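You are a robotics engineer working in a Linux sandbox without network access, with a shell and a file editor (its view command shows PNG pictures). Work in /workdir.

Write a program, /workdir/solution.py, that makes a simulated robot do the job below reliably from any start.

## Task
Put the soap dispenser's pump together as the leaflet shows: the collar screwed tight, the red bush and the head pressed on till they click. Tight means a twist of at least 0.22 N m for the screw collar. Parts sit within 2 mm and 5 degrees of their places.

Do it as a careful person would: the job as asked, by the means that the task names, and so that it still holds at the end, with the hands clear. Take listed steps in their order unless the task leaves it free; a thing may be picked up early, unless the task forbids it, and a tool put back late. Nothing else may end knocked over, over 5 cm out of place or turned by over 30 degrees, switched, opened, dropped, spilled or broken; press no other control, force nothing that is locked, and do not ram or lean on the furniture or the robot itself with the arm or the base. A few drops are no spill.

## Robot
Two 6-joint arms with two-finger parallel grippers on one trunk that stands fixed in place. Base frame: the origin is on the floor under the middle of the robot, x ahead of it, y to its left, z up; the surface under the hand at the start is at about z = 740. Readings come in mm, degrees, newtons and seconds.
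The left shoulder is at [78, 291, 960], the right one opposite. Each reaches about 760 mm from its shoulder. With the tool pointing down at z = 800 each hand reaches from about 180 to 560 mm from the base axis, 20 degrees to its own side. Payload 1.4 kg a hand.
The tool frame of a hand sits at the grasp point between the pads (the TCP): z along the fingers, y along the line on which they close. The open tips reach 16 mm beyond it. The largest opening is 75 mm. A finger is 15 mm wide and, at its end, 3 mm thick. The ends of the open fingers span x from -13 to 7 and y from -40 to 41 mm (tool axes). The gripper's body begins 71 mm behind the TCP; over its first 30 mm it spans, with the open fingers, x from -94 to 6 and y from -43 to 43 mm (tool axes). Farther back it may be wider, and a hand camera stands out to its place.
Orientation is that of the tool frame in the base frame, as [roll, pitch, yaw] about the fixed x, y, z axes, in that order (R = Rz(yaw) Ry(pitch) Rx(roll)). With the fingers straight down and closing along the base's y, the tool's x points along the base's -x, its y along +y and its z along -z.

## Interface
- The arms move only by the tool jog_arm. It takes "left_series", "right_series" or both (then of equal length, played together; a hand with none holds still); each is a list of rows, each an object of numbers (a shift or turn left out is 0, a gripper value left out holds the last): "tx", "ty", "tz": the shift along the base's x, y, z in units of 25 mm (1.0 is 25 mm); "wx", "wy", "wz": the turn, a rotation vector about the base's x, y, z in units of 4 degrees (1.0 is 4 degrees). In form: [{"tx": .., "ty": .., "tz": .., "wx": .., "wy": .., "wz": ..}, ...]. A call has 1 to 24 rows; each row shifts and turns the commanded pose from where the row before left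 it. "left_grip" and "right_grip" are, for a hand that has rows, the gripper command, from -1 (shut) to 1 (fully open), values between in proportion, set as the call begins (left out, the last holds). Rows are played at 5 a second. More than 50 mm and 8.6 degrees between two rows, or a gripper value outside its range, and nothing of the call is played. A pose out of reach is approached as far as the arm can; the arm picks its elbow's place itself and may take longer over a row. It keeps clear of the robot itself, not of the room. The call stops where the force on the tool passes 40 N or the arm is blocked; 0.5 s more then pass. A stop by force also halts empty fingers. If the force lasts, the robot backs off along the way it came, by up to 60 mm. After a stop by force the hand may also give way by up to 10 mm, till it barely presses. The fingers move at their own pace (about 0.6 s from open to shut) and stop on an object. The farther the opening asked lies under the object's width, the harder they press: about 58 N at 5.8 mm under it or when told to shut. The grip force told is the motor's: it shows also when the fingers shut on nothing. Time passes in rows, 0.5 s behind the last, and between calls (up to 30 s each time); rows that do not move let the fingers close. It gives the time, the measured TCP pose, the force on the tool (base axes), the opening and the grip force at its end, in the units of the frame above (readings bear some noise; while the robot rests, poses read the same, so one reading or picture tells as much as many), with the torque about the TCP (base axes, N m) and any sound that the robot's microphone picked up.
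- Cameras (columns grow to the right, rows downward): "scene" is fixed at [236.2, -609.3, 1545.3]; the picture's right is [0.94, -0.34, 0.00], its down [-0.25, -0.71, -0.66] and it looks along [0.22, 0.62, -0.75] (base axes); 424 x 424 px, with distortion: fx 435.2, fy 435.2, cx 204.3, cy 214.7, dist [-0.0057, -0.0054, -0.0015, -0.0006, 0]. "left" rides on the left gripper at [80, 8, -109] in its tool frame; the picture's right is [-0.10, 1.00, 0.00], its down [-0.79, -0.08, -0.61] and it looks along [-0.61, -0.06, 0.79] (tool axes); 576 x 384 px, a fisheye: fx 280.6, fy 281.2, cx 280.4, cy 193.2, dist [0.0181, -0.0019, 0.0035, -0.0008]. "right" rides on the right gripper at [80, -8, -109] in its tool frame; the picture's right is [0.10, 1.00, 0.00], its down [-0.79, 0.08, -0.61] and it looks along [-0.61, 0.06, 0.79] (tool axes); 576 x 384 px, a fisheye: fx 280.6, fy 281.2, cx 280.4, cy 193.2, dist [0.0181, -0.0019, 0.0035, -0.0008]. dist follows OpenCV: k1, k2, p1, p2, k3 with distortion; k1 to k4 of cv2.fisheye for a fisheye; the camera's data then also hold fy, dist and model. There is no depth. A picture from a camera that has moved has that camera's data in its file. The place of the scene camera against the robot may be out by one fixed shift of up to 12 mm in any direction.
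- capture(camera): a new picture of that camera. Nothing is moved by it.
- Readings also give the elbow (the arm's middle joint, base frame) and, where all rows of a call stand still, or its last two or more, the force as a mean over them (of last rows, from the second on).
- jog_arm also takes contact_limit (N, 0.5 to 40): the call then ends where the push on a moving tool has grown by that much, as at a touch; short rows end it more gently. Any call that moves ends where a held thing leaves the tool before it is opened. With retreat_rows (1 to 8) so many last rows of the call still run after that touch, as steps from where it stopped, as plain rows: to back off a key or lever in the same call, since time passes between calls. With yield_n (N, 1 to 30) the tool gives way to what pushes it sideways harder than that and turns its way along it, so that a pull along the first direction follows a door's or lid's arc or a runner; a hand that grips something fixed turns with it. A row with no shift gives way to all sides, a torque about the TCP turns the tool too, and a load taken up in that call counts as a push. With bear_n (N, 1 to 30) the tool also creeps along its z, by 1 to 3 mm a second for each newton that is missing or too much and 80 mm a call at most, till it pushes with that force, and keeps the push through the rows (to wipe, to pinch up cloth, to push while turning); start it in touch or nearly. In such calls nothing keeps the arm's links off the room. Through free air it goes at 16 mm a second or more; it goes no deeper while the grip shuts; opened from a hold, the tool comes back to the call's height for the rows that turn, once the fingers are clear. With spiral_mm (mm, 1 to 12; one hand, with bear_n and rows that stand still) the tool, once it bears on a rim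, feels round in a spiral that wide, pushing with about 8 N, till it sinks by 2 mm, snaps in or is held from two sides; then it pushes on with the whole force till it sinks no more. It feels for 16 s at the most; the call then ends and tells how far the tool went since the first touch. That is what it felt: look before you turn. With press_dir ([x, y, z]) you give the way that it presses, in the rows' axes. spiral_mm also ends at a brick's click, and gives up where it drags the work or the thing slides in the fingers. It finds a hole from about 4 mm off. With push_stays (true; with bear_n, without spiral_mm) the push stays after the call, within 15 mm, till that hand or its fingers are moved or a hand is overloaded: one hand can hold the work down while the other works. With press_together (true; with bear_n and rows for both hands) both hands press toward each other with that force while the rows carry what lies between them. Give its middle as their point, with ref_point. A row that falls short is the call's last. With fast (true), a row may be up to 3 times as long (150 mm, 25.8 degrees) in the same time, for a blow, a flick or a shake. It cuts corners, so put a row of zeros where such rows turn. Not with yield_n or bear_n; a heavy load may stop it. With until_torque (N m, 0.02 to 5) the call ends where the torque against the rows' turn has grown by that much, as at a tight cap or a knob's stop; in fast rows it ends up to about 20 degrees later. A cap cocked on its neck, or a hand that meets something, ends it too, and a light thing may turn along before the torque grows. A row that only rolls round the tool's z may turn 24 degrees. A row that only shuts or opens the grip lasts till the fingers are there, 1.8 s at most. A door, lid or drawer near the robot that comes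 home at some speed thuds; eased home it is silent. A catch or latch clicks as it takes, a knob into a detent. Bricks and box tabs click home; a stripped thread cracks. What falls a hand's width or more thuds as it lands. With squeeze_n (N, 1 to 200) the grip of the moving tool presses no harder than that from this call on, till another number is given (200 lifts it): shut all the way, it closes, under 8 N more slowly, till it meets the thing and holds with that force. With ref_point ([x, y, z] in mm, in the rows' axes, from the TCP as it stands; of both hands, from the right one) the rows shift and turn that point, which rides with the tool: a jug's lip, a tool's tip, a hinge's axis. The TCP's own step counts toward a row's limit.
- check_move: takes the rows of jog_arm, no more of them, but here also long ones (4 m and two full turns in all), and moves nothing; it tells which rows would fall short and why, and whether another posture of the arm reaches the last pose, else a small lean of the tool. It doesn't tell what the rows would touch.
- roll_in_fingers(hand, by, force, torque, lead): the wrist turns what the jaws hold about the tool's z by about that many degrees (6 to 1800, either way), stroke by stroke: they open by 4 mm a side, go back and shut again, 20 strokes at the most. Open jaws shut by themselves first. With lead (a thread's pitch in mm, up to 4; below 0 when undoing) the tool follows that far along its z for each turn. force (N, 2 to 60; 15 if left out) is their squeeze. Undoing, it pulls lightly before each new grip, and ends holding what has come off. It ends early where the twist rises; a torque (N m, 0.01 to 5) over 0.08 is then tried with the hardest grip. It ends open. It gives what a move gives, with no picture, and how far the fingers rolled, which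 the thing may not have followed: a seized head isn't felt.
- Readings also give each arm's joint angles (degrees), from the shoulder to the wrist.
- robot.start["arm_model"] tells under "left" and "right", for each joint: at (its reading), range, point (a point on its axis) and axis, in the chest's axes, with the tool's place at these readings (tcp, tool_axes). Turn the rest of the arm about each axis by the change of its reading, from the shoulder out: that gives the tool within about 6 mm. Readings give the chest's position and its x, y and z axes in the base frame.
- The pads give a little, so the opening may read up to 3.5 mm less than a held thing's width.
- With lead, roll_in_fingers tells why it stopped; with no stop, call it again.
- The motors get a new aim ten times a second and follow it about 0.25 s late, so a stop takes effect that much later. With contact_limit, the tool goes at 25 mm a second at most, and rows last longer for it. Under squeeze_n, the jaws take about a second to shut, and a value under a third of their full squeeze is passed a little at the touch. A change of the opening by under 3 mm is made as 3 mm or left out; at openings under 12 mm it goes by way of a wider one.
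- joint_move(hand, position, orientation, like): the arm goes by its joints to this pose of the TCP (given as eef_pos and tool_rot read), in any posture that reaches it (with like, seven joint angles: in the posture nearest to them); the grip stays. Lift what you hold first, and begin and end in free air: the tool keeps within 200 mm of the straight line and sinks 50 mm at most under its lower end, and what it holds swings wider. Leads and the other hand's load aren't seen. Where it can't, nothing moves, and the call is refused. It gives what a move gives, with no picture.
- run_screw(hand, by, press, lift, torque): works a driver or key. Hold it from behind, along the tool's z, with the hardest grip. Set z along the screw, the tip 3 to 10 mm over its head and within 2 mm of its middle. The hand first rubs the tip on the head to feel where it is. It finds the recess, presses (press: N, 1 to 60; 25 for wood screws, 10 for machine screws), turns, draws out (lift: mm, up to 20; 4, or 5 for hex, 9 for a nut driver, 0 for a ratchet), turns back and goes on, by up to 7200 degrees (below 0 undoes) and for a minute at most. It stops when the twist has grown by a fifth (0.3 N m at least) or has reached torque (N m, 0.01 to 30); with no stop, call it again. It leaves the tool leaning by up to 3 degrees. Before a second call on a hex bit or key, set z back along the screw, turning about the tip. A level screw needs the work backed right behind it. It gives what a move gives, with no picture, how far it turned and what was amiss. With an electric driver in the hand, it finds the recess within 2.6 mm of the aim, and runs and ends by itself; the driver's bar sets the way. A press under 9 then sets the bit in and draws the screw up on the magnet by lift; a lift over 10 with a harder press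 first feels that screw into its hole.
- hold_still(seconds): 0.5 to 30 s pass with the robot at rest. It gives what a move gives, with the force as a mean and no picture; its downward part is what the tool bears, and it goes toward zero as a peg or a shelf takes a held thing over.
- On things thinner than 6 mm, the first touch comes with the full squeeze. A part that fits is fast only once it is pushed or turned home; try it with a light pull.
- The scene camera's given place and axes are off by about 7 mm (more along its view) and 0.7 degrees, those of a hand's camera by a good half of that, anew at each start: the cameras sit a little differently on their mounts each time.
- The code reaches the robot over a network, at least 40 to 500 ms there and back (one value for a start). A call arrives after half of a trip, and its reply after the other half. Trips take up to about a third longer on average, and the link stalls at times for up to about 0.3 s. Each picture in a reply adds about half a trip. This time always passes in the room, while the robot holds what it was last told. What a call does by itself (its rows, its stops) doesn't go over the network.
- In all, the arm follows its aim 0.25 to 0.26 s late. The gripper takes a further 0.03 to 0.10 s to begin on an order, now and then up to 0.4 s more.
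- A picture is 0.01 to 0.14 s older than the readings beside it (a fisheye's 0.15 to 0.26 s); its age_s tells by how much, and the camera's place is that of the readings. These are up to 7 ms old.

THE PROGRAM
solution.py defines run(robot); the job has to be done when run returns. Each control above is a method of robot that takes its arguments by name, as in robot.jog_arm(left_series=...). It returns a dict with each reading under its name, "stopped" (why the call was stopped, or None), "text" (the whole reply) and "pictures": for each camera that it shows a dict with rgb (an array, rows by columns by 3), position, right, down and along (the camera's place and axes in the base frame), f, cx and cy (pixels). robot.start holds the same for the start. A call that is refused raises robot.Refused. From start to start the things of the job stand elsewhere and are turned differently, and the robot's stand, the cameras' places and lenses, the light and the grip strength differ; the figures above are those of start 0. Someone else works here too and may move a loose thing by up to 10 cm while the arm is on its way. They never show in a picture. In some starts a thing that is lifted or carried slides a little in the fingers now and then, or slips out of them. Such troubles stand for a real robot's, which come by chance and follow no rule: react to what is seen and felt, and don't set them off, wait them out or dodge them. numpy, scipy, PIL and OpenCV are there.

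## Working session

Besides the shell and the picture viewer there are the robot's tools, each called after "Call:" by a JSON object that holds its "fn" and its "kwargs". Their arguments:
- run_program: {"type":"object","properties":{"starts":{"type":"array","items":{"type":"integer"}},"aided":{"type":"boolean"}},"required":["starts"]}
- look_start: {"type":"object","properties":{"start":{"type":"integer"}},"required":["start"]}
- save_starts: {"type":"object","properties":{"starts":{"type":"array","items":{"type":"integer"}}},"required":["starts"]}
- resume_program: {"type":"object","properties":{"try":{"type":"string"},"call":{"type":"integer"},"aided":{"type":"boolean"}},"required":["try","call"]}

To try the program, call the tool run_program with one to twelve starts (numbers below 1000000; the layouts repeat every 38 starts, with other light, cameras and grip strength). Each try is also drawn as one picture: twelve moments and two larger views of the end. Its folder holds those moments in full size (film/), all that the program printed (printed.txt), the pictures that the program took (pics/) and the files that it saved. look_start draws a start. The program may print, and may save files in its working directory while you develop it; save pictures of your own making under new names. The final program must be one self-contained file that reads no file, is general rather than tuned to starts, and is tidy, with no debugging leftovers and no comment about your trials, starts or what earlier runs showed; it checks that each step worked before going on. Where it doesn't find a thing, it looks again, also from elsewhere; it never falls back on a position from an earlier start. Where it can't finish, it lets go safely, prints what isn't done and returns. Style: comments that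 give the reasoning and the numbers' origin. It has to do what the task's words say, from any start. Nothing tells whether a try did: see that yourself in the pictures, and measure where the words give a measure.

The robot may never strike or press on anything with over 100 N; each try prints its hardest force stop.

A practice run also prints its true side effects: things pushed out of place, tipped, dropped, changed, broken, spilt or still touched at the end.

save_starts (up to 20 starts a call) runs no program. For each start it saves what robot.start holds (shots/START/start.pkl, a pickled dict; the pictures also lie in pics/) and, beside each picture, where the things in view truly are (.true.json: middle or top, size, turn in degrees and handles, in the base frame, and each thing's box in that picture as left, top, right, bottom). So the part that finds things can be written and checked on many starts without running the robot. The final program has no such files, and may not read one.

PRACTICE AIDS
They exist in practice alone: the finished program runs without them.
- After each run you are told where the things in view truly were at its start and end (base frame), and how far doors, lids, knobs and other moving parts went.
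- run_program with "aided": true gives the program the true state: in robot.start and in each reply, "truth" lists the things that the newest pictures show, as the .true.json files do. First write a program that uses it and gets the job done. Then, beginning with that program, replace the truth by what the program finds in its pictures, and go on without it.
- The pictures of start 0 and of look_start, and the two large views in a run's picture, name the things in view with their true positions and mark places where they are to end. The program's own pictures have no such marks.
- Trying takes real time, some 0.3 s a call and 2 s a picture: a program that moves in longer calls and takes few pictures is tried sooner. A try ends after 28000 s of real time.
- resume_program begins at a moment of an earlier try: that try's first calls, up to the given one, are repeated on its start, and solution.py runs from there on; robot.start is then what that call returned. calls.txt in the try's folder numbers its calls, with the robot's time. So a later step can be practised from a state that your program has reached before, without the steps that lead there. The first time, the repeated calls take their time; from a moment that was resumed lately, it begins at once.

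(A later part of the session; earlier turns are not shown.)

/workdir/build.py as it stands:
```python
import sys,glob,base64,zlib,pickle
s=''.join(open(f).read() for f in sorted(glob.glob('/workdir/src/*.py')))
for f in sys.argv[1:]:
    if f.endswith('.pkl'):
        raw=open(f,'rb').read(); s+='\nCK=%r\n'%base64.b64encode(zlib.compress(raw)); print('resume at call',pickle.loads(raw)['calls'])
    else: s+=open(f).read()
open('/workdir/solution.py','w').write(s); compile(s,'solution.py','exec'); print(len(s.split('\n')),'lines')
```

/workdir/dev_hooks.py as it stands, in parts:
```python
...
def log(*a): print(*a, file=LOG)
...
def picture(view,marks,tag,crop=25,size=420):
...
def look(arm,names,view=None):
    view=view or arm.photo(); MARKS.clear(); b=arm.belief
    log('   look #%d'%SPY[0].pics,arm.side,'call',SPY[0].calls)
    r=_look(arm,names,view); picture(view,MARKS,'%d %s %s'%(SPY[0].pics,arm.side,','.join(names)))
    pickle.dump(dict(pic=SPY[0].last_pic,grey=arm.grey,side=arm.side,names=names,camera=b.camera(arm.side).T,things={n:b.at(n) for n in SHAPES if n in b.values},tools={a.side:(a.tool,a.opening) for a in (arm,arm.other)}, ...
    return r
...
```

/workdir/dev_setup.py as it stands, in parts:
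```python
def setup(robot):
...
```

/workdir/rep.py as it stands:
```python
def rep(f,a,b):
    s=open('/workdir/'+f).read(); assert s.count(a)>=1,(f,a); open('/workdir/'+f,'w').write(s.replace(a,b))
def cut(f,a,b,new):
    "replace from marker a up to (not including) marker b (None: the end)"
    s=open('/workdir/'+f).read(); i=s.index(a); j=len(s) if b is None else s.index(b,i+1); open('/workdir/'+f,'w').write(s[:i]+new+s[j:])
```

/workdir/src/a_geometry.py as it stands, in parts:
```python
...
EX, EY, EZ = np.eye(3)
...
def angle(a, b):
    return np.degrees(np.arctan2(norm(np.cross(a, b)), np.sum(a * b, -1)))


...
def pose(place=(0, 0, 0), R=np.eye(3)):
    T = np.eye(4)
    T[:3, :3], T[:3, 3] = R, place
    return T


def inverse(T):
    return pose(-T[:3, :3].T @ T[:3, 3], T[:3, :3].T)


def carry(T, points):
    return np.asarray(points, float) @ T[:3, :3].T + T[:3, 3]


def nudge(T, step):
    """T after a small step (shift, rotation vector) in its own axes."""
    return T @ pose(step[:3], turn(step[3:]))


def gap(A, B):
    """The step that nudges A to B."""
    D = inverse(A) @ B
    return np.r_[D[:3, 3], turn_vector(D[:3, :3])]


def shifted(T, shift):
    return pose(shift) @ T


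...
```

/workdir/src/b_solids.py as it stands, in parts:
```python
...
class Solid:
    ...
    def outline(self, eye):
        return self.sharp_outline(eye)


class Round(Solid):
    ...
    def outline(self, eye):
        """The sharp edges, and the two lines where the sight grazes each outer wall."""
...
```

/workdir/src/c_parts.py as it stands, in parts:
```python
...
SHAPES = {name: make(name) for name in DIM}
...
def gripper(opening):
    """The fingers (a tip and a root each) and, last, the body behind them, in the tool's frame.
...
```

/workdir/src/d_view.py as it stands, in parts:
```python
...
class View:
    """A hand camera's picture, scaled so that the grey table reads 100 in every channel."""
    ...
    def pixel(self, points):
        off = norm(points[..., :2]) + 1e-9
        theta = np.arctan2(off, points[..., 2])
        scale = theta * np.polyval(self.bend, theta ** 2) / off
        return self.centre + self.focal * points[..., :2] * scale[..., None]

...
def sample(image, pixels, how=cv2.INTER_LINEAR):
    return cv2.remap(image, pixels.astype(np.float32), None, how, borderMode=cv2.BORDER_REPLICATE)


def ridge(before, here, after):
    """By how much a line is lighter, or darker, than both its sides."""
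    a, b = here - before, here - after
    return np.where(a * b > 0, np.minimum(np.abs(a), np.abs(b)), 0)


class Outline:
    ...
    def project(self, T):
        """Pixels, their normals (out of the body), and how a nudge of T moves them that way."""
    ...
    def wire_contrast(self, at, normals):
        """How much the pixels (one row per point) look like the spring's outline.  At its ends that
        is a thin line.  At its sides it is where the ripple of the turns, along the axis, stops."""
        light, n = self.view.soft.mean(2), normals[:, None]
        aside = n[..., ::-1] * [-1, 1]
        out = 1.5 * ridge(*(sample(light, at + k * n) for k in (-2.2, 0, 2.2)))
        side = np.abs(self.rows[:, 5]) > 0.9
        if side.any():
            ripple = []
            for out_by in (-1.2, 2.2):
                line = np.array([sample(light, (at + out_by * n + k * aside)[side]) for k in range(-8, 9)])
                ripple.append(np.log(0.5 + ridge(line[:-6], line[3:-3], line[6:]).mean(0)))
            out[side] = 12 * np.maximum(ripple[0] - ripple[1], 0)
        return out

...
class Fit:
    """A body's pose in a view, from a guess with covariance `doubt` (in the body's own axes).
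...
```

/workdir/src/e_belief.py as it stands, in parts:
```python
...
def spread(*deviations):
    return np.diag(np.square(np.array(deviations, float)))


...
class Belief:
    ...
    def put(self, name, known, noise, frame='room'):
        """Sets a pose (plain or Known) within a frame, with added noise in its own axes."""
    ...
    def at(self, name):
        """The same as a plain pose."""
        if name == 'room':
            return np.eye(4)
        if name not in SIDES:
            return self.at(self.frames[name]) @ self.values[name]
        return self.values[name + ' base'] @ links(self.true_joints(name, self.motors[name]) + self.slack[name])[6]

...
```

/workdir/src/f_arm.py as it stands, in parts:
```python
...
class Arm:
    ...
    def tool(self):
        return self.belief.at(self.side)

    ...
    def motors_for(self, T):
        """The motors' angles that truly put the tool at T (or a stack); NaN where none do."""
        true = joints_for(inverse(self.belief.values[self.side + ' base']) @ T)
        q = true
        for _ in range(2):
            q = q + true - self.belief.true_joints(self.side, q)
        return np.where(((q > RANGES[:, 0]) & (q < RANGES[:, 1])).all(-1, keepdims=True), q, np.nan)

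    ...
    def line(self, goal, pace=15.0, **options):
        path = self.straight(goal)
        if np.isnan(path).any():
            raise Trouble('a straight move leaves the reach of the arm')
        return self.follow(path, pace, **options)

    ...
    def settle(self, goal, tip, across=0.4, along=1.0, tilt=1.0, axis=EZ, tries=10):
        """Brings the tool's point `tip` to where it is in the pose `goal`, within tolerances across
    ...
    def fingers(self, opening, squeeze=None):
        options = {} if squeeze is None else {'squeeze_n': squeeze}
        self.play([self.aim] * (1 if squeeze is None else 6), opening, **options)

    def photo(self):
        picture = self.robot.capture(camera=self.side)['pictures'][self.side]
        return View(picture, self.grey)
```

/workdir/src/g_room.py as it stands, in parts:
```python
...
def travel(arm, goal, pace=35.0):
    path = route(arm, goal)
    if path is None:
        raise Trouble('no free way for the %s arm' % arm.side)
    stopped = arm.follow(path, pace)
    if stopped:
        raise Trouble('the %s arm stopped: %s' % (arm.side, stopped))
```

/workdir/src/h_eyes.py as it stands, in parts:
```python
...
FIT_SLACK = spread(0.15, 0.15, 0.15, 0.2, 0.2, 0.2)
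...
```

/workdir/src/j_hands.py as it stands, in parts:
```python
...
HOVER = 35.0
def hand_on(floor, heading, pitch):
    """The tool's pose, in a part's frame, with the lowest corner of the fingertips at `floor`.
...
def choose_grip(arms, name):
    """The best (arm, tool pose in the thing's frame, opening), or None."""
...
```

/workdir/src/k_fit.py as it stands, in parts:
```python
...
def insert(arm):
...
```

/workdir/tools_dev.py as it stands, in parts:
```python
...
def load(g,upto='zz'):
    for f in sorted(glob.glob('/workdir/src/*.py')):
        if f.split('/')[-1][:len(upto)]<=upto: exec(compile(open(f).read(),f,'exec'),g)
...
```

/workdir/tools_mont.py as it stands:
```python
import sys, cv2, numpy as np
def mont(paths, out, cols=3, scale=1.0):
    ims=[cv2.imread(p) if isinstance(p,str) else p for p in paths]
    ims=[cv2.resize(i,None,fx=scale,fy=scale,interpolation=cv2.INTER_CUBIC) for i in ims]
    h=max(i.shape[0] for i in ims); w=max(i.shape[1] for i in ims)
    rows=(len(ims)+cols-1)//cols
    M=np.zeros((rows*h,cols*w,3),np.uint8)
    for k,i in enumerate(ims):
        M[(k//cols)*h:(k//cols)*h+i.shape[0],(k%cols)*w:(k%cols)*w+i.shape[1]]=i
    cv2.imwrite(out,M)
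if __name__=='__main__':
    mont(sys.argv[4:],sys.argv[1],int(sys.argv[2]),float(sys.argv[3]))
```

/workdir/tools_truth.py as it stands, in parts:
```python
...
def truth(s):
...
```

View /workdir/tmp/m.png

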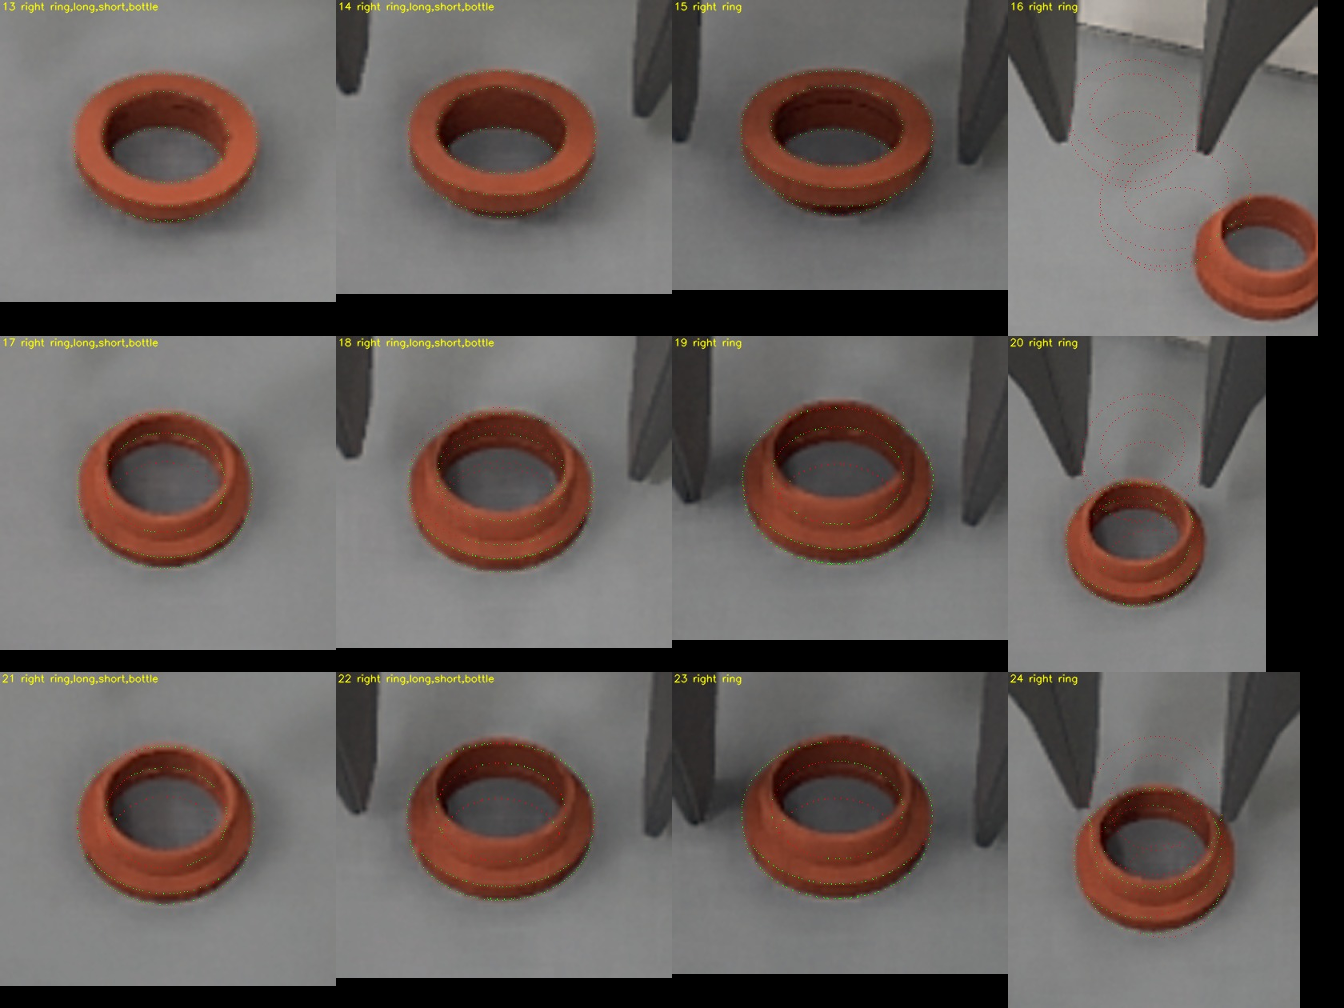

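```bash
cd /workdir; cat exp3.py | head -50; for r in 012 013 014 015; do echo == $r; grep -h -i "ring" runs/$r*/log.txt | grep -v "fit \|look" | head -24 | cut -c1-220; done
```

```text
def snap(arm,tag):
    v=arm.photo(); picture(v,[(np.array([[215,150],[345,270]]),(0,0,0),True)],'%d %s'%(SPY[0].pics,tag),crop=0); return v
@guarded
def run(robot):
    robot,b,arms=setup(robot)
    spot=station(b); arm=pick(arms,"bottle"); set_down(arm,spot); name="ring"
    arm,grip,opening=choose_grip(arms,name)
    travel(arm,arm.motors_for(shifted(b.at(name)@grip,HOVER*EZ)))
    for height in (12,0):
        look(arm,[name]); arm.line(shifted(b.at(name)@grip,height*EZ),opening=opening)
    look(arm,[name]); arm.settle(b.at(name)@grip,13*EZ,across=.7,along=.7,tilt=2.5)
    for o in (33,30,27,24,45,31.5,45,31,45,30.5):
        arm.play([arm.aim]*2,o); log('open',o,arm.opening,arm.reply[arm.side+'_grasp_force'])
        if o<45: snap(arm,'open %.1f %.1f'%(o,arm.opening))
    clasp(arm,name); arm.line(shifted(arm.tool,35*EZ)); look(arm,[name]); log(arm.opening)
    R=insert(arm); seat(arm); compare(b,[name,'bottle'])
    for n in ('barrel','tube','ball'):
        arm=pick(arms,n); insert(arm); seat(arm); compare(b,[n,'bottle'])
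== 012
== 013
pick ring right opening 46.6 pitch 20
<run_path>.Trouble: the fingers did not close on the ring
== 014
      ring    belief [309.39 -14.33 881.1 ] tilt 0.0 sd [0.69 0.71 1.5 ] truth [501.0, -194.0, 745.0] 0 [740.0, 750.0]
== 015
pick ring right 46.6 pitch 20
show ring
pick spring right 31 pitch 20
show spring
pick ring right 46.6 pitch 10
show ring
pick spring right 31 pitch 20
show spring
```

```bash
cd /workdir; export OMP_NUM_THREADS=1; cat > exp5.py <<'E'
def snap(arm,tag):
    v=arm.photo(); picture(v,[(np.array([[215,140],[345,260]]),(0,0,0),True)],'%d %s'%(SPY[0].pics,tag),crop=0,size=300)
    t=SPY[0].truth['ring']; log('   snap',SPY[0].pics,tag,'open',arm.opening,'f',arm.reply[arm.side+'_grasp_force'],'truth',t['centre'],t['tilt'],t['foot_top_z'],t['size'],'tool',arm.tool[:3,3])
@guarded
def run(robot):
    robot,b,arms=setup(robot); name='ring'
    arm,grip,opening=choose_grip(arms,name); R0=(b.at(name)@grip)[:3,:3]; heading=np.degrees(np.arctan2(-R0[0,1],R0[1,1])); p0=angle(-R0[:,2],EZ); log('heading',heading,p0)
    travel(arm,arm.motors_for(shifted(b.at(name)@grip,HOVER*EZ)))
    for kind,floor,pitch,o,sq in (('wall',3,p0,0,20),('wall',6.3,p0,0,20),('wall',1,p0,0,58),('wall',3,p0,0,6),('dia',1,p0,28,3),('dia',1,p0,24,3),('dia',1,p0,19,3),('dia',1,p0,12,5),('dia',1,p0,0,10),('dia',4,p0,0,58)):
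        t=SPY[0].truth['ring']
        if t['tilt']>3: break
        log('TRIAL',kind,floor,o,sq)
        b.put(name,pose([*t['centre'][:2],t['foot_top_z'][0]]),spread(.6,.6,.1,.1,.1,.5))
        grip=hand_on(floor,heading,pitch); op=46
        if kind=='wall': grip=grip@pose([0,12.5,0]); op=16
        arm.line(shifted(b.at(name)@grip,15*EZ),opening=op); look(arm,[name]); arm.line(b.at(name)@grip); arm.settle(b.at(name)@grip,13*EZ,across=.8,along=.6,tilt=2.5); T=arm.tool
        arm.fingers(o,sq); snap(arm,'%s %g %g %g shut'%(kind,floor,o,sq))
        arm.line(shifted(T,10*EZ)); snap(arm,'up')
        for d in (20,-20,20,0): arm.line(shifted(T,10*EZ+d*T[:3,1]),35)
        snap(arm,'shaken')
        arm.line(shifted(T,1*EZ)); arm.fingers(op,60); arm.line(shifted(T,25*EZ)); arm.photo()
E
python3 build.py dev_hooks.py dev_setup.py exp5.py
```

```text
1613 lines
```

Call:
{"fn": "run_program", "kwargs": {"starts": [16,8], "aided": true}}

```text
start 16: the program ran to its end; ended at 271 s after 213 calls; force stops 0; side effects: none; picture: runs/021_start16/film.png
truly, at the start (base frame, mm): soap dispenser middle [532.0, 15.0, 811.0], turned -86.0 degrees; seal ring middle [415.0, -35.0, 745.0], turned -110.0 degrees; pump barrel middle [460.0, 367.0, 780.0], turned 98.0 degrees; dip tube middle [460.0, -398.0, 789.0], turned -90.0 degrees; valve ball middle [367.0, 272.0, 746.0], turned 18.0 degrees; pump spring middle [534.0, -378.0, 758.0], turned -132.0 degrees; pump piston middle [461.0, -334.0, 785.0], turned -90.0 degrees; guide bush middle [366.0, -207.0, 747.0], turned -112.0 degrees; screw collar middle [498.0, -209.0, 763.0], turned 11.0 degrees; pump head middle [378.0, 24.0, 753.0], turned -91.0 degrees; drying board middle [455.0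, 200.0, 771.0], turned -90.0 degrees; drying board middle [461.0, -270.0, 777.0], turned -90.0 degrees
truly, at the end (base frame, mm): soap dispenser middle [532.0, 15.0, 811.0], turned -86.0 degrees; seal ring middle [370.0, 19.0, 745.0], turned -130.0 degrees; pump barrel middle [460.0, 367.0, 780.0], turned 98.0 degrees; valve ball middle [367.0, 272.0, 746.0], turned 18.0 degrees; guide bush middle [366.0, -207.0, 747.0], turned -112.0 degrees; screw collar middle [498.0, -209.0, 763.0], turned 11.0 degrees; pump head middle [369.0, 50.0, 752.0], turned -158.0 degrees; drying board middle [455.0, 200.0, 771.0], turned -90.0 degrees; drying board middle [461.0, -270.0, 777.0], turned -90.0 degrees; leaflet middle [759.0, -40.0, 873.0], turned -97.0 degrees

start 8: the program ran to its end; ended at 125 s after 105 calls; force stops 0; side effects: pump seal is still touched; picture: runs/021_start8/film.png
truly, at the start (base frame, mm): soap dispenser middle [549.0, 10.0, 811.0], turned 177.0 degrees; seal ring middle [552.0, -155.0, 745.0], turned -140.0 degrees; pump barrel middle [445.0, 340.0, 780.0], turned 176.0 degrees; dip tube middle [455.0, -298.0, 789.0], turned -90.0 degrees; valve ball middle [382.0, 198.0, 746.0], turned 35.0 degrees; pump spring middle [390.0, -325.0, 758.0], turned 102.0 degrees; pump piston middle [455.0, -234.0, 785.0], turned -90.0 degrees; guide bush middle [431.0, 37.0, 747.0], turned 168.0 degrees; screw collar middle [368.0, 25.0, 751.0], turned -78.0 degrees; pump head middle [545.0, 217.0, 753.0], turned -34.0 degrees; drying board middle [474.0, 196.0, 771.0], turned -92.0 degrees; drying board middle [455.0, -170.0, 777.0], turned -90.0 degrees
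truly, at the end (base frame, mm): soap dispenser middle [549.0, 10.0, 811.0], turned 177.0 degrees; seal ring middle [553.0, -155.0, 764.0], turned -148.0 degrees; pump barrel middle [445.0, 340.0, 780.0], turned 176.0 degrees; dip tube middle [455.0, -298.0, 789.0], turned -90.0 degrees; valve ball middle [382.0, 198.0, 746.0], turned 35.0 degrees; pump spring middle [390.0, -325.0, 758.0], turned 102.0 degrees; pump piston middle [455.0, -234.0, 785.0], turned -90.0 degrees; guide bush middle [431.0, 37.0, 747.0], turned 168.0 degrees; screw collar middle [368.0, 25.0, 751.0], turned -78.0 degrees; pump head middle [545.0, 217.0, 753.0], turned -34.0 degrees; drying board middle [455.0, -170.0, 777.0], turned -90.0 degrees; leaflet middle [721.0, 5.0, 873.0], turned -87.0 degrees; drying board middle [474.0, 196.0, 771.0], turned -92.0 degrees
```

```bash
cd /workdir; export OMP_NUM_THREADS=1; for s in 16 8; do grep "TRIAL\|snap\|heading" runs/021_start$s/log.txt | cut -c1-170; done; python3 - <<'E'
import re,glob
from tools_mont import mont
fs=[]
for s in (16,8):
    for l in open(f'/workdir/runs/021_start{s}/log.txt'):
        m=re.match(r'\s+snap (\d+) (wall|dia|shaken)',l)
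        if m: fs.append(f'/workdir/runs/021_start{s}/ov/%03d.jpg'%int(m.group(1)))
mont(fs,'/workdir/tmp/m.png',6,.75)
E
```

```text
heading 34.525538577934874 9.982101239030163
TRIAL wall 3 0 20
   snap 8 wall 3 0 20 shut open 6.5 f 15.8 truth [413.0, -34.0, 746.0] 3 [740.0, 752.0] [33.0, 33.0, 10.0] tool [406.23 -25.41 759.09]
   snap 9 up open 6.5 f 16.3 truth [412.0, -35.0, 750.0] 3 [744.0, 756.0] [33.0, 33.0, 10.0] tool [405.37 -25.99 764.35]
   snap 10 shaken open 6.5 f 17.1 truth [412.0, -33.0, 753.0] 3 [747.0, 759.0] [33.0, 33.0, 10.0] tool [405.11 -24.52 766.98]
TRIAL wall 6.3 0 20
   snap 13 wall 6.3 0 20 shut open 6.1 f 19.2 truth [411.0, -33.0, 746.0] 3 [739.0, 752.0] [33.0, 33.0, 10.0] tool [404.76 -24.38 760.77]
   snap 14 up open 6.1 f 19.7 truth [409.0, -35.0, 752.0] 3 [746.0, 758.0] [33.0, 33.0, 10.0] tool [403.46 -25.25 767.03]
   snap 15 shaken open 6.1 f 19.8 truth [409.0, -34.0, 755.0] 3 [748.0, 761.0] [33.0, 33.0, 10.0] tool [403.46 -25.06 769.61]
TRIAL wall 1 0 58
   snap 18 wall 1 0 58 shut open 6.1 f 59.7 truth [414.0, -29.0, 746.0] 5 [740.0, 752.0] [33.0, 33.0, 10.0] tool [407.39 -20.   757.61]
   snap 19 up open 6.1 f 58.6 truth [411.0, -31.0, 749.0] 4 [743.0, 755.0] [33.0, 33.0, 10.0] tool [404.94 -22.2  761.13]
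   snap 20 shaken open 6.1 f 59.0 truth [412.0, -28.0, 753.0] 4 [747.0, 759.0] [33.0, 33.0, 10.0] tool [405.98 -20.37 764.98]
TRIAL wall 3 0 6
   snap 23 wall 3 0 6 shut open 6.5 f 34.6 truth [410.0, -29.0, 746.0] 2 [740.0, 751.0] [33.0, 33.0, 10.0] tool [403.56 -19.71 757.42]
   snap 24 up open 6.5 f 34.0 truth [410.0, -29.0, 754.0] 2 [748.0, 759.0] [33.0, 33.0, 10.0] tool [403.77 -19.73 765.65]
   snap 25 shaken open 6.5 f 34.7 truth [409.0, -28.0, 755.0] 2 [749.0, 761.0] [33.0, 33.0, 10.0] tool [402.33 -19.23 766.66]
TRIAL dia 1 28 3
   snap 28 dia 1 28 3 shut open 27.7 f 2.0 truth [408.0, -27.0, 745.0] 0 [740.0, 750.0] [33.0, 33.0, 10.0] tool [405.85 -30.6  756.03]
   snap 29 up open 27.7 f 1.3 truth [409.0, -26.0, 747.0] 1 [741.0, 752.0] [33.0, 33.0, 10.0] tool [406.18 -30.25 763.36]
   snap 30 shaken open 27.4 f 0.0 truth [409.0, -26.0, 745.0] 2 [740.0, 751.0] [33.0, 33.0, 10.0] tool [404.68 -29.4  764.95]
TRIAL dia 1 24 3
   snap 33 dia 1 24 3 shut open 23.9 f 0.4 truth [407.0, -25.0, 745.0] 0 [740.0, 750.0] [33.0, 33.0, 10.0] tool [407.05 -27.15 756.9 ]
   snap 34 up open 23.9 f 0.8 truth [406.0, -26.0, 745.0] 0 [740.0, 750.0] [33.0, 33.0, 10.0] tool [406.56 -27.66 761.19]
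   snap 35 shaken open 23.6 f 0.0 truth [374.0, 12.0, 745.0] 0 [740.0, 750.0] [33.0, 33.0, 10.0] tool [407.78 -26.1  764.26]
TRIAL dia 1 19 3
   snap 38 dia 1 19 3 shut open 18.6 f 2.7 truth [374.0, 13.0, 745.0] 0 [740.0, 750.0] [33.0, 33.0, 10.0] tool [373.05  10.94 755.85]
   snap 39 up open 18.6 f 2.7 truth [373.0, 12.0, 751.0] 1 [746.0, 757.0] [33.0, 33.0, 10.0] tool [372.48  10.15 762.79]
   snap 40 shaken open 18.6 f 2.8 truth [372.0, 13.0, 754.0] 0 [749.0, 759.0] [33.0, 33.0, 10.0] tool [371.2   10.97 764.17]
TRIAL dia 1 12 5
   snap 43 dia 1 12 5 shut open 17.1 f 4.2 truth [376.0, 17.0, 745.0] 0 [740.0, 750.0] [33.0, 33.0, 10.0] tool [376.1   15.81 758.63]
   snap 44 up open 17.1 f 4.5 truth [371.0, 11.0, 747.0] 1 [742.0, 753.0] [33.0, 33.0, 10.0] tool [371.54  10.14 761.27]
   snap 45 shaken open 17.1 f 5.1 truth [372.0, 13.0, 751.0] 1 [746.0, 756.0] [33.0, 33.0, 10.0] tool [373.37  12.25 764.87]
TRIAL dia 1 0 10
   snap 48 dia 1 0 10 shut open 16.0 f 7.2 truth [373.0, 16.0, 745.0] 0 [740.0, 750.0] [33.0, 33.0, 10.0] tool [373.74  15.56 758.99]
   snap 49 up open 16.0 f 7.9 truth [370.0, 13.0, 747.0] 1 [742.0, 753.0] [33.0, 33.0, 10.0] tool [370.71  12.94 761.75]
   snap 50 shaken open 16.0 f 7.6 truth [367.0, 14.0, 748.0] 1 [743.0, 753.0] [33.0, 33.0, 10.0] tool [369.    13.11 761.79]
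TRIAL dia 4 0 58
   snap 53 dia 4 0 58 shut open 13.7 f 59.0 truth [370.0, 17.0, 746.0] 1 [741.0, 751.0] [33.0, 33.0, 10.0] tool [370.32  15.68 761.77]
   snap 54 up open 13.7 f 58.9 truth [370.0, 17.0, 750.0] 1 [744.0, 755.0] [33.0, 33.0, 10.0] tool [370.13  14.61 764.94]
   snap 55 shaken open 13.7 f 59.0 truth [369.0, 19.0, 753.0] 1 [748.0, 758.0] [33.0, 33.0, 10.0] tool [370.04  17.01 768.92]
heading 15.714729069740317 9.968500776702143
TRIAL wall 3 0 20
   snap 8 wall 3 0 20 shut open 7.6 f 30.1 truth [555.0, -154.0, 748.0] 12 [739.0, 757.0] [33.0, 33.0, 10.0] tool [ 549.31 -142.39  759.83]
   snap 9 up open 7.6 f 29.9 truth [551.0, -155.0, 752.0] 13 [743.0, 761.0] [33.0, 33.0, 10.0] tool [ 546.54 -143.47  764.44]
   snap 10 shaken open 7.6 f 29.7 truth [549.0, -154.0, 750.0] 13 [741.0, 759.0] [33.0, 33.0, 10.0] tool [ 544.42 -143.17  763.47]
TRIAL wall 6.3 0 20
   snap 13 wall 6.3 0 20 shut open 6.2 f 35.4 truth [555.0, -153.0, 746.0] 6 [739.0, 753.0] [33.0, 33.0, 10.0] tool [ 549.98 -140.8   764.05]
   snap 14 up open 6.2 f 35.2 truth [553.0, -154.0, 754.0] 6 [746.0, 761.0] [33.0, 33.0, 10.0] tool [ 548.24 -141.53  771.54]
   snap 15 shaken open 6.2 f 35.2 truth [553.0, -153.0, 751.0] 6 [744.0, 758.0] [33.0, 33.0, 10.0] tool [ 547.46 -141.58  769.31]
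TRIAL wall 1 0 58
   snap 18 wall 1 0 58 shut open 7.6 f 49.8 truth [553.0, -151.0, 747.0] 11 [738.0, 756.0] [33.0, 33.0, 10.0] tool [ 547.44 -141.02  757.44]
   snap 19 up open 7.6 f 49.9 truth [552.0, -152.0, 754.0] 12 [745.0, 763.0] [33.0, 33.0, 10.0] tool [ 545.96 -141.57  765.11]
   snap 20 shaken open 7.6 f 50.1 truth [548.0, -153.0, 752.0] 12 [743.0, 761.0] [33.0, 33.0, 10.0] tool [ 542.78 -142.28  762.47]
TRIAL wall 3 0 6
   snap 23 wall 3 0 6 shut open 7.3 f 24.8 truth [556.0, -150.0, 746.0] 4 [740.0, 753.0] [33.0, 33.0, 10.0] tool [ 549.23 -139.35  757.86]
   snap 24 up open 7.3 f 24.2 truth [552.0, -152.0, 751.0] 5 [744.0, 758.0] [33.0, 33.0, 10.0] tool [ 546.31 -141.03  763.33]
   snap 25 shaken open 7.3 f 24.0 truth [554.0, -150.0, 751.0] 5 [744.0, 758.0] [33.0, 33.0, 10.0] tool [ 547.66 -139.93  763.54]
```

View /workdir/tmp/m.png

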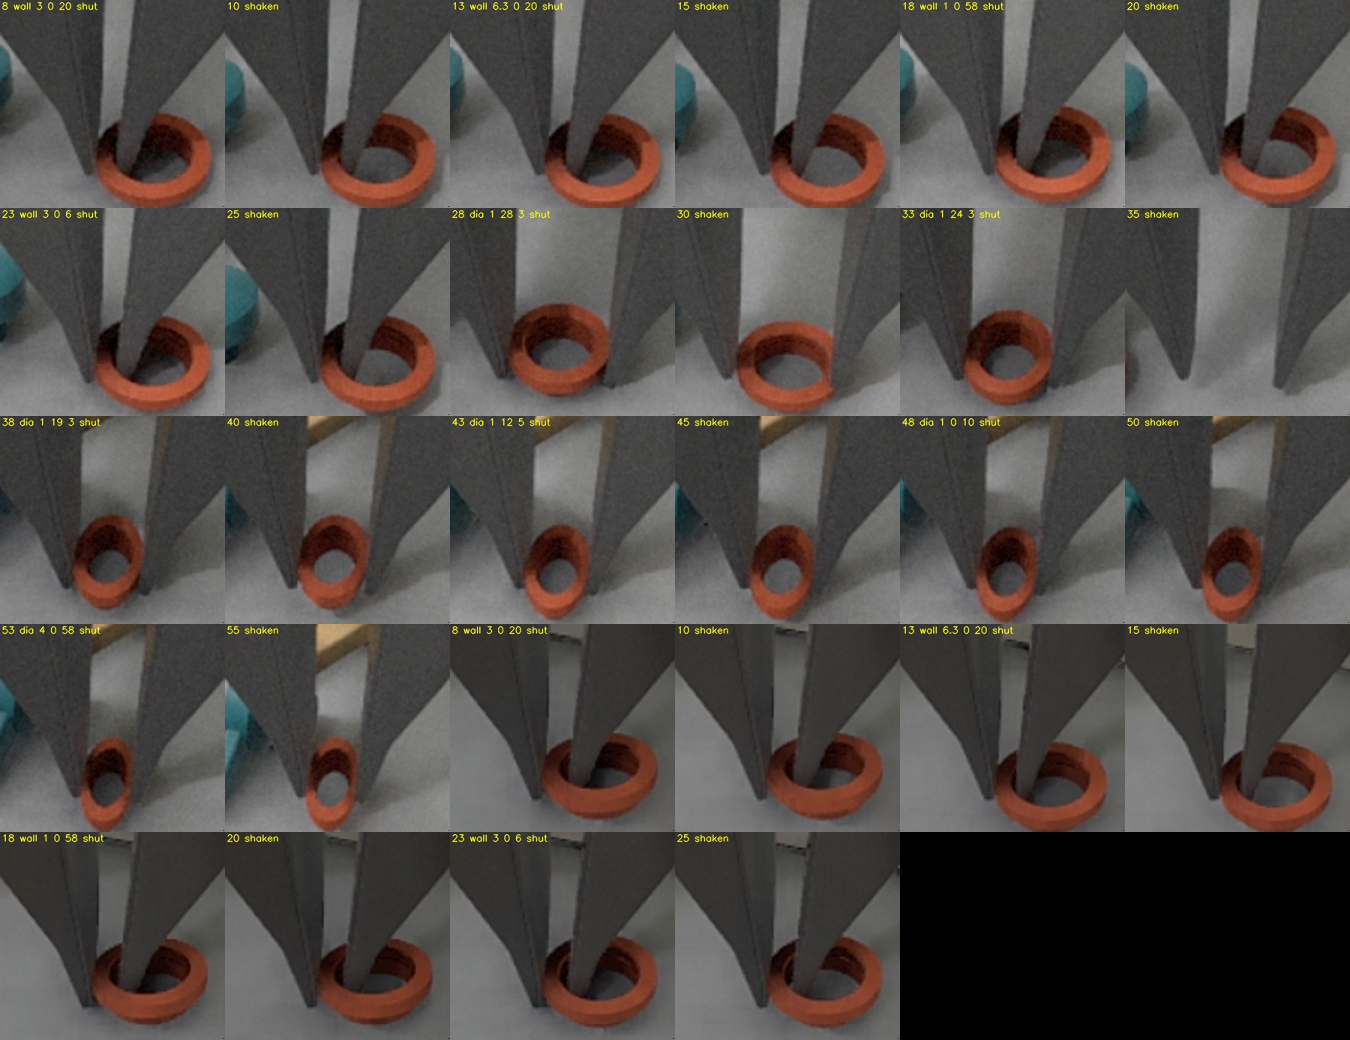

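```bash
cd /workdir; export OMP_NUM_THREADS=1; cat > tmp/z5.py <<'E'
import sys; sys.path.insert(0,'/workdir')
from tools_dev import *; load(globals())
rng=np.random.default_rng(0); ims=[]
for f in ['018_start16/ov/%03d'%k for k in (61,62,63,64,65,66)]+['020_start4/ov/065','020_start4/ov/066','020_start16/ov/061']:
    d=pickle.load(open('/workdir/runs/%s.pkl'%f,'rb')); v=View(d['pic'],d['grey'])
    T=inverse(d['camera'])@d['things']['spring']
    others=[(gripper(o),inverse(d['camera'])@t) for t,o in d['tools'].values()]
    R=[]; sd=(1,1,.2,.3,.3)
    for k in range(12):
        G=nudge(T,np.r_[rng.normal(size=5)*sd,0]); ft=Fit(v,SHAPES['spring'],G,spread(*sd,5)+FIT_SLACK,others); R.append(np.r_[gap(T,ft.T)[:5],ft.share,ft.surprise,ft.count])
    R=np.array(R); print(f,'mean',R.mean(0),'sd',R.std(0)[:6])
    u=v.pixel(carry(T,[0,0,18])).astype(int); lo=u-45
    im=(255*np.clip(v.rgb[:,:,::-1]/220,0,1)**.7).astype(np.uint8)[lo[1]:lo[1]+90,lo[0]:lo[0]+90]; im=cv2.resize(im,None,fx=4,fy=4,interpolation=cv2.INTER_CUBIC)
    for p,o in zip((ft.outline.project(ft.T)[0]-lo+.5)*4-.5,ft.found): cv2.circle(im,(int(round(p[0])),int(round(p[1]))),1,(0,255,0) if o>.5 else (0,0,255),-1)
    ims.append(im[::-1,::-1])
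cv2.imwrite('/workdir/tmp/m.png',np.vstack([np.hstack(ims[k:k+3]) for k in (0,3,6)]))
E
python3 tmp/z5.py
```

```text
018_start16/ov/061 mean [-0.14 -0.44 -0.02 -0.21  0.52  0.71  1.97 63.33] sd [0.23 0.18 0.2  0.35 0.35 0.03]
018_start16/ov/062 mean [-0.24 -0.21  0.02 -0.03  0.43  0.79  1.51 74.17] sd [0.2  0.28 0.16 0.32 0.31 0.03]
018_start16/ov/063 mean [-0.17  0.04  0.01  0.03 -0.15  0.82  1.4  81.42] sd [0.12 0.28 0.15 0.33 0.19 0.01]
018_start16/ov/064 mean [-0.43 -0.16 -0.03 -0.17  0.2   0.87  1.56 82.5 ] sd [0.22 0.21 0.2  0.24 0.26 0.03]
018_start16/ov/065 mean [ 0.3   0.03  0.02 -0.39 -0.03  0.73  0.8  34.75] sd [0.82 0.29 0.2  0.16 0.44 0.04]
018_start16/ov/066 mean [-0.38 -0.5  -0.08  0.96 -0.93  0.92  4.2  76.58] sd [0.17 0.2  0.15 0.27 0.19 0.02]
020_start4/ov/065 mean [-0.62 -0.3  -0.09 -1.14  0.56  0.65  3.74 69.33] sd [0.26 0.24 0.18 0.33 0.24 0.04]
020_start4/ov/066 mean [-0.12 -0.65 -0.02  0.44  0.3   0.59  1.89 79.25] sd [1.44 0.41 0.14 0.43 0.44 0.05]
020_start16/ov/061 mean [-0.3  -0.16 -0.02  0.2  -0.02  0.51  1.56 64.67] sd [0.37 0.21 0.14 0.34 0.44 0.02]
```

View /workdir/tmp/m.png

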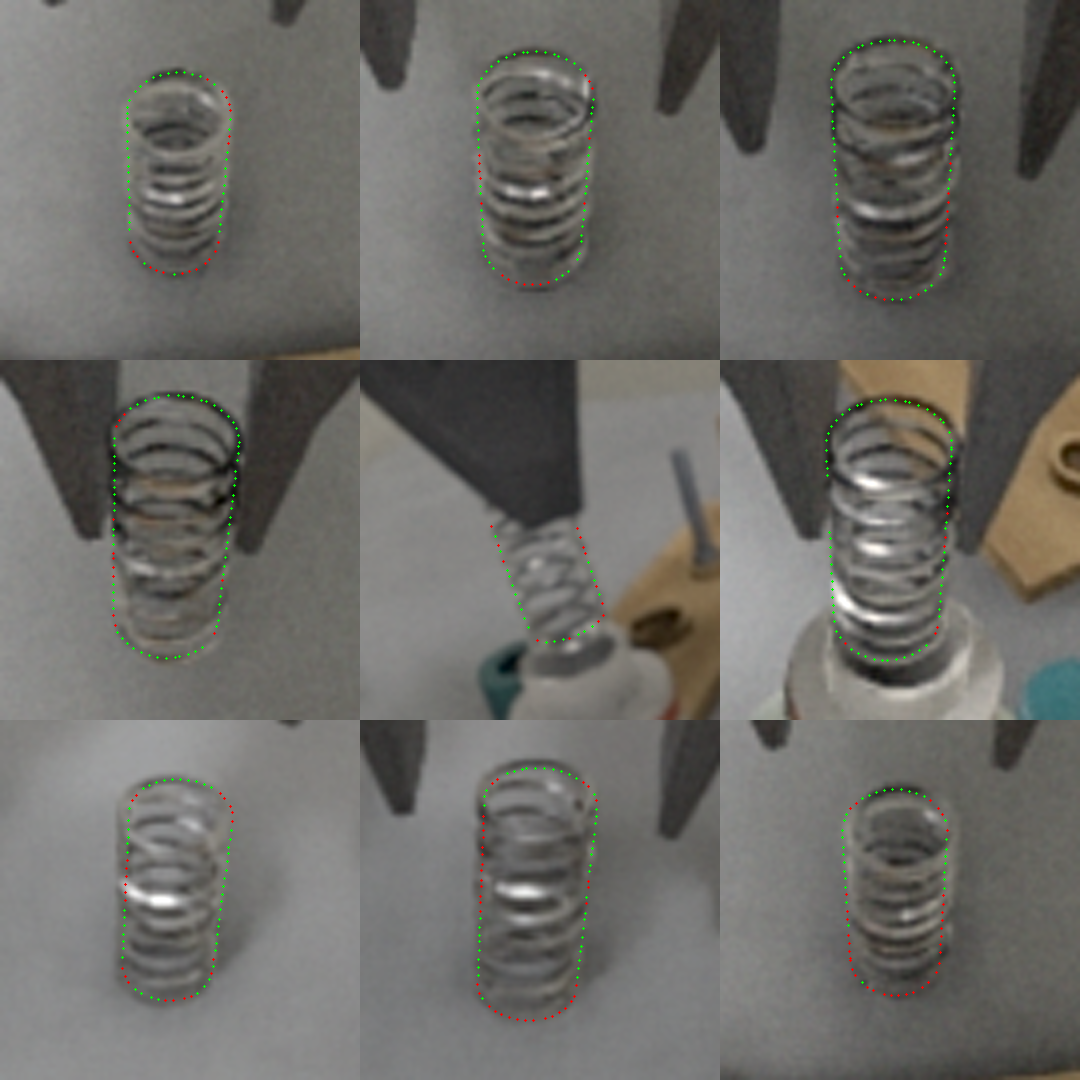

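```bash
cd /workdir; export OMP_NUM_THREADS=1; cat > tmp/ed.py <<'E'
import sys; sys.path.insert(0,'/workdir')
from rep import *
rep('src/d_view.py',"""        out = 1.5 * ridge(*(sample(light, at + k * n) for k in (-2.2, 0, 2.2)))
""","""        inside, here, outside, beyond = (sample(light, at + k * n) for k in (-2.2, 0, 2.2, 4.4))
        out = 4 * np.maximum(ridge(inside, here, outside) - 0.5 * np.abs(beyond - outside), 0)
""")
rep('src/d_view.py',"out[side] = 12 * np.maximum","out[side] = 20 * np.maximum")
rep('src/d_view.py',"is a thin line.  At its sides","is the outermost thin line.  At its sides")
E
python3 tmp/ed.py; python3 tmp/z5.py
```

```text
018_start16/ov/061 mean [ 0.01 -0.6  -0.   -0.46  0.68  0.68  2.74 63.42] sd [0.45 0.54 0.2  0.32 0.27 0.03]
018_start16/ov/062 mean [-0.16 -0.36  0.06 -0.29  0.37  0.79  1.45 74.42] sd [0.18 0.21 0.16 0.25 0.26 0.01]
018_start16/ov/063 mean [-0.08 -0.1   0.06 -0.17 -0.24  0.81  1.43 81.58] sd [0.13 0.23 0.15 0.28 0.2  0.02]
018_start16/ov/064 mean [-0.38 -0.22  0.   -0.27  0.11  0.88  1.62 82.67] sd [0.22 0.21 0.2  0.23 0.26 0.03]
018_start16/ov/065 mean [ 0.12 -0.01 -0.   -0.39 -0.04  0.68  0.81 35.33] sd [0.89 0.41 0.22 0.16 0.44 0.03]
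018_start16/ov/066 mean [-0.32 -0.55 -0.05  0.88 -1.06  0.91  4.32 76.  ] sd [0.14 0.18 0.15 0.29 0.13 0.02]
020_start4/ov/065 mean [-0.47 -0.35 -0.06 -1.15  0.42  0.61  3.58 69.5 ] sd [0.27 0.28 0.18 0.34 0.22 0.05]
020_start4/ov/066 mean [-0.24 -0.77  0.02  0.55  0.2   0.58  1.83 79.17] sd [1.35 0.3  0.16 0.34 0.44 0.03]
020_start16/ov/061 mean [-0.26  0.12 -0.02  0.16  0.09  0.53  1.56 64.67] sd [0.43 0.78 0.14 0.36 0.48 0.04]
```

```bash
cd /workdir; export OMP_NUM_THREADS=1; sed -e "s#from tools_dev import \*; load(globals())#from tools_dev import *\nfor f in sorted(glob.glob('/workdir/tmp/src_bak1/*.py')): exec(open(f).read())#" tmp/z5.py > tmp/z6.py; python3 tmp/z6.py
```

```text
018_start16/ov/061 mean [ 0.26 -0.05  0.01  0.1  -0.22  0.86  1.27 67.17] sd [0.13 0.12 0.2  0.18 0.19 0.01]
018_start16/ov/062 mean [ 0.04 -0.18  0.03 -0.05  0.25  0.75  1.34 78.67] sd [0.13 0.17 0.15 0.22 0.23 0.02]
018_start16/ov/063 mean [-0.01  0.26 -0.04  0.41 -0.15  0.88  2.06 85.92] sd [0.1  0.16 0.13 0.21 0.16 0.01]
018_start16/ov/064 mean [-0.17 -0.    0.05 -0.08  0.02  0.61  1.62 86.83] sd [0.15 0.19 0.19 0.29 0.14 0.02]
018_start16/ov/065 mean [-0.22 -1.19 -0.09 -0.39 -0.02  0.39  1.33 39.25] sd [1.01 0.43 0.19 0.22 0.43 0.03]
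018_start16/ov/066 mean [-0.25 -0.71 -0.    0.26 -0.25  0.35  1.73 77.83] sd [0.21 0.27 0.16 0.34 0.26 0.01]
020_start4/ov/065 mean [-0.46 -0.46 -0.12  0.62  0.28  0.73  2.37 73.08] sd [0.21 0.17 0.18 0.23 0.2  0.02]
020_start4/ov/066 mean [-0.75 -0.25  0.04  0.48  0.3   0.58  2.14 83.17] sd [0.71 0.26 0.19 0.47 0.4  0.05]
020_start16/ov/061 mean [ 0.56  0.1  -0.05  0.53 -0.35  0.72  2.48 68.25] sd [0.17 0.18 0.15 0.22 0.24 0.03]
```

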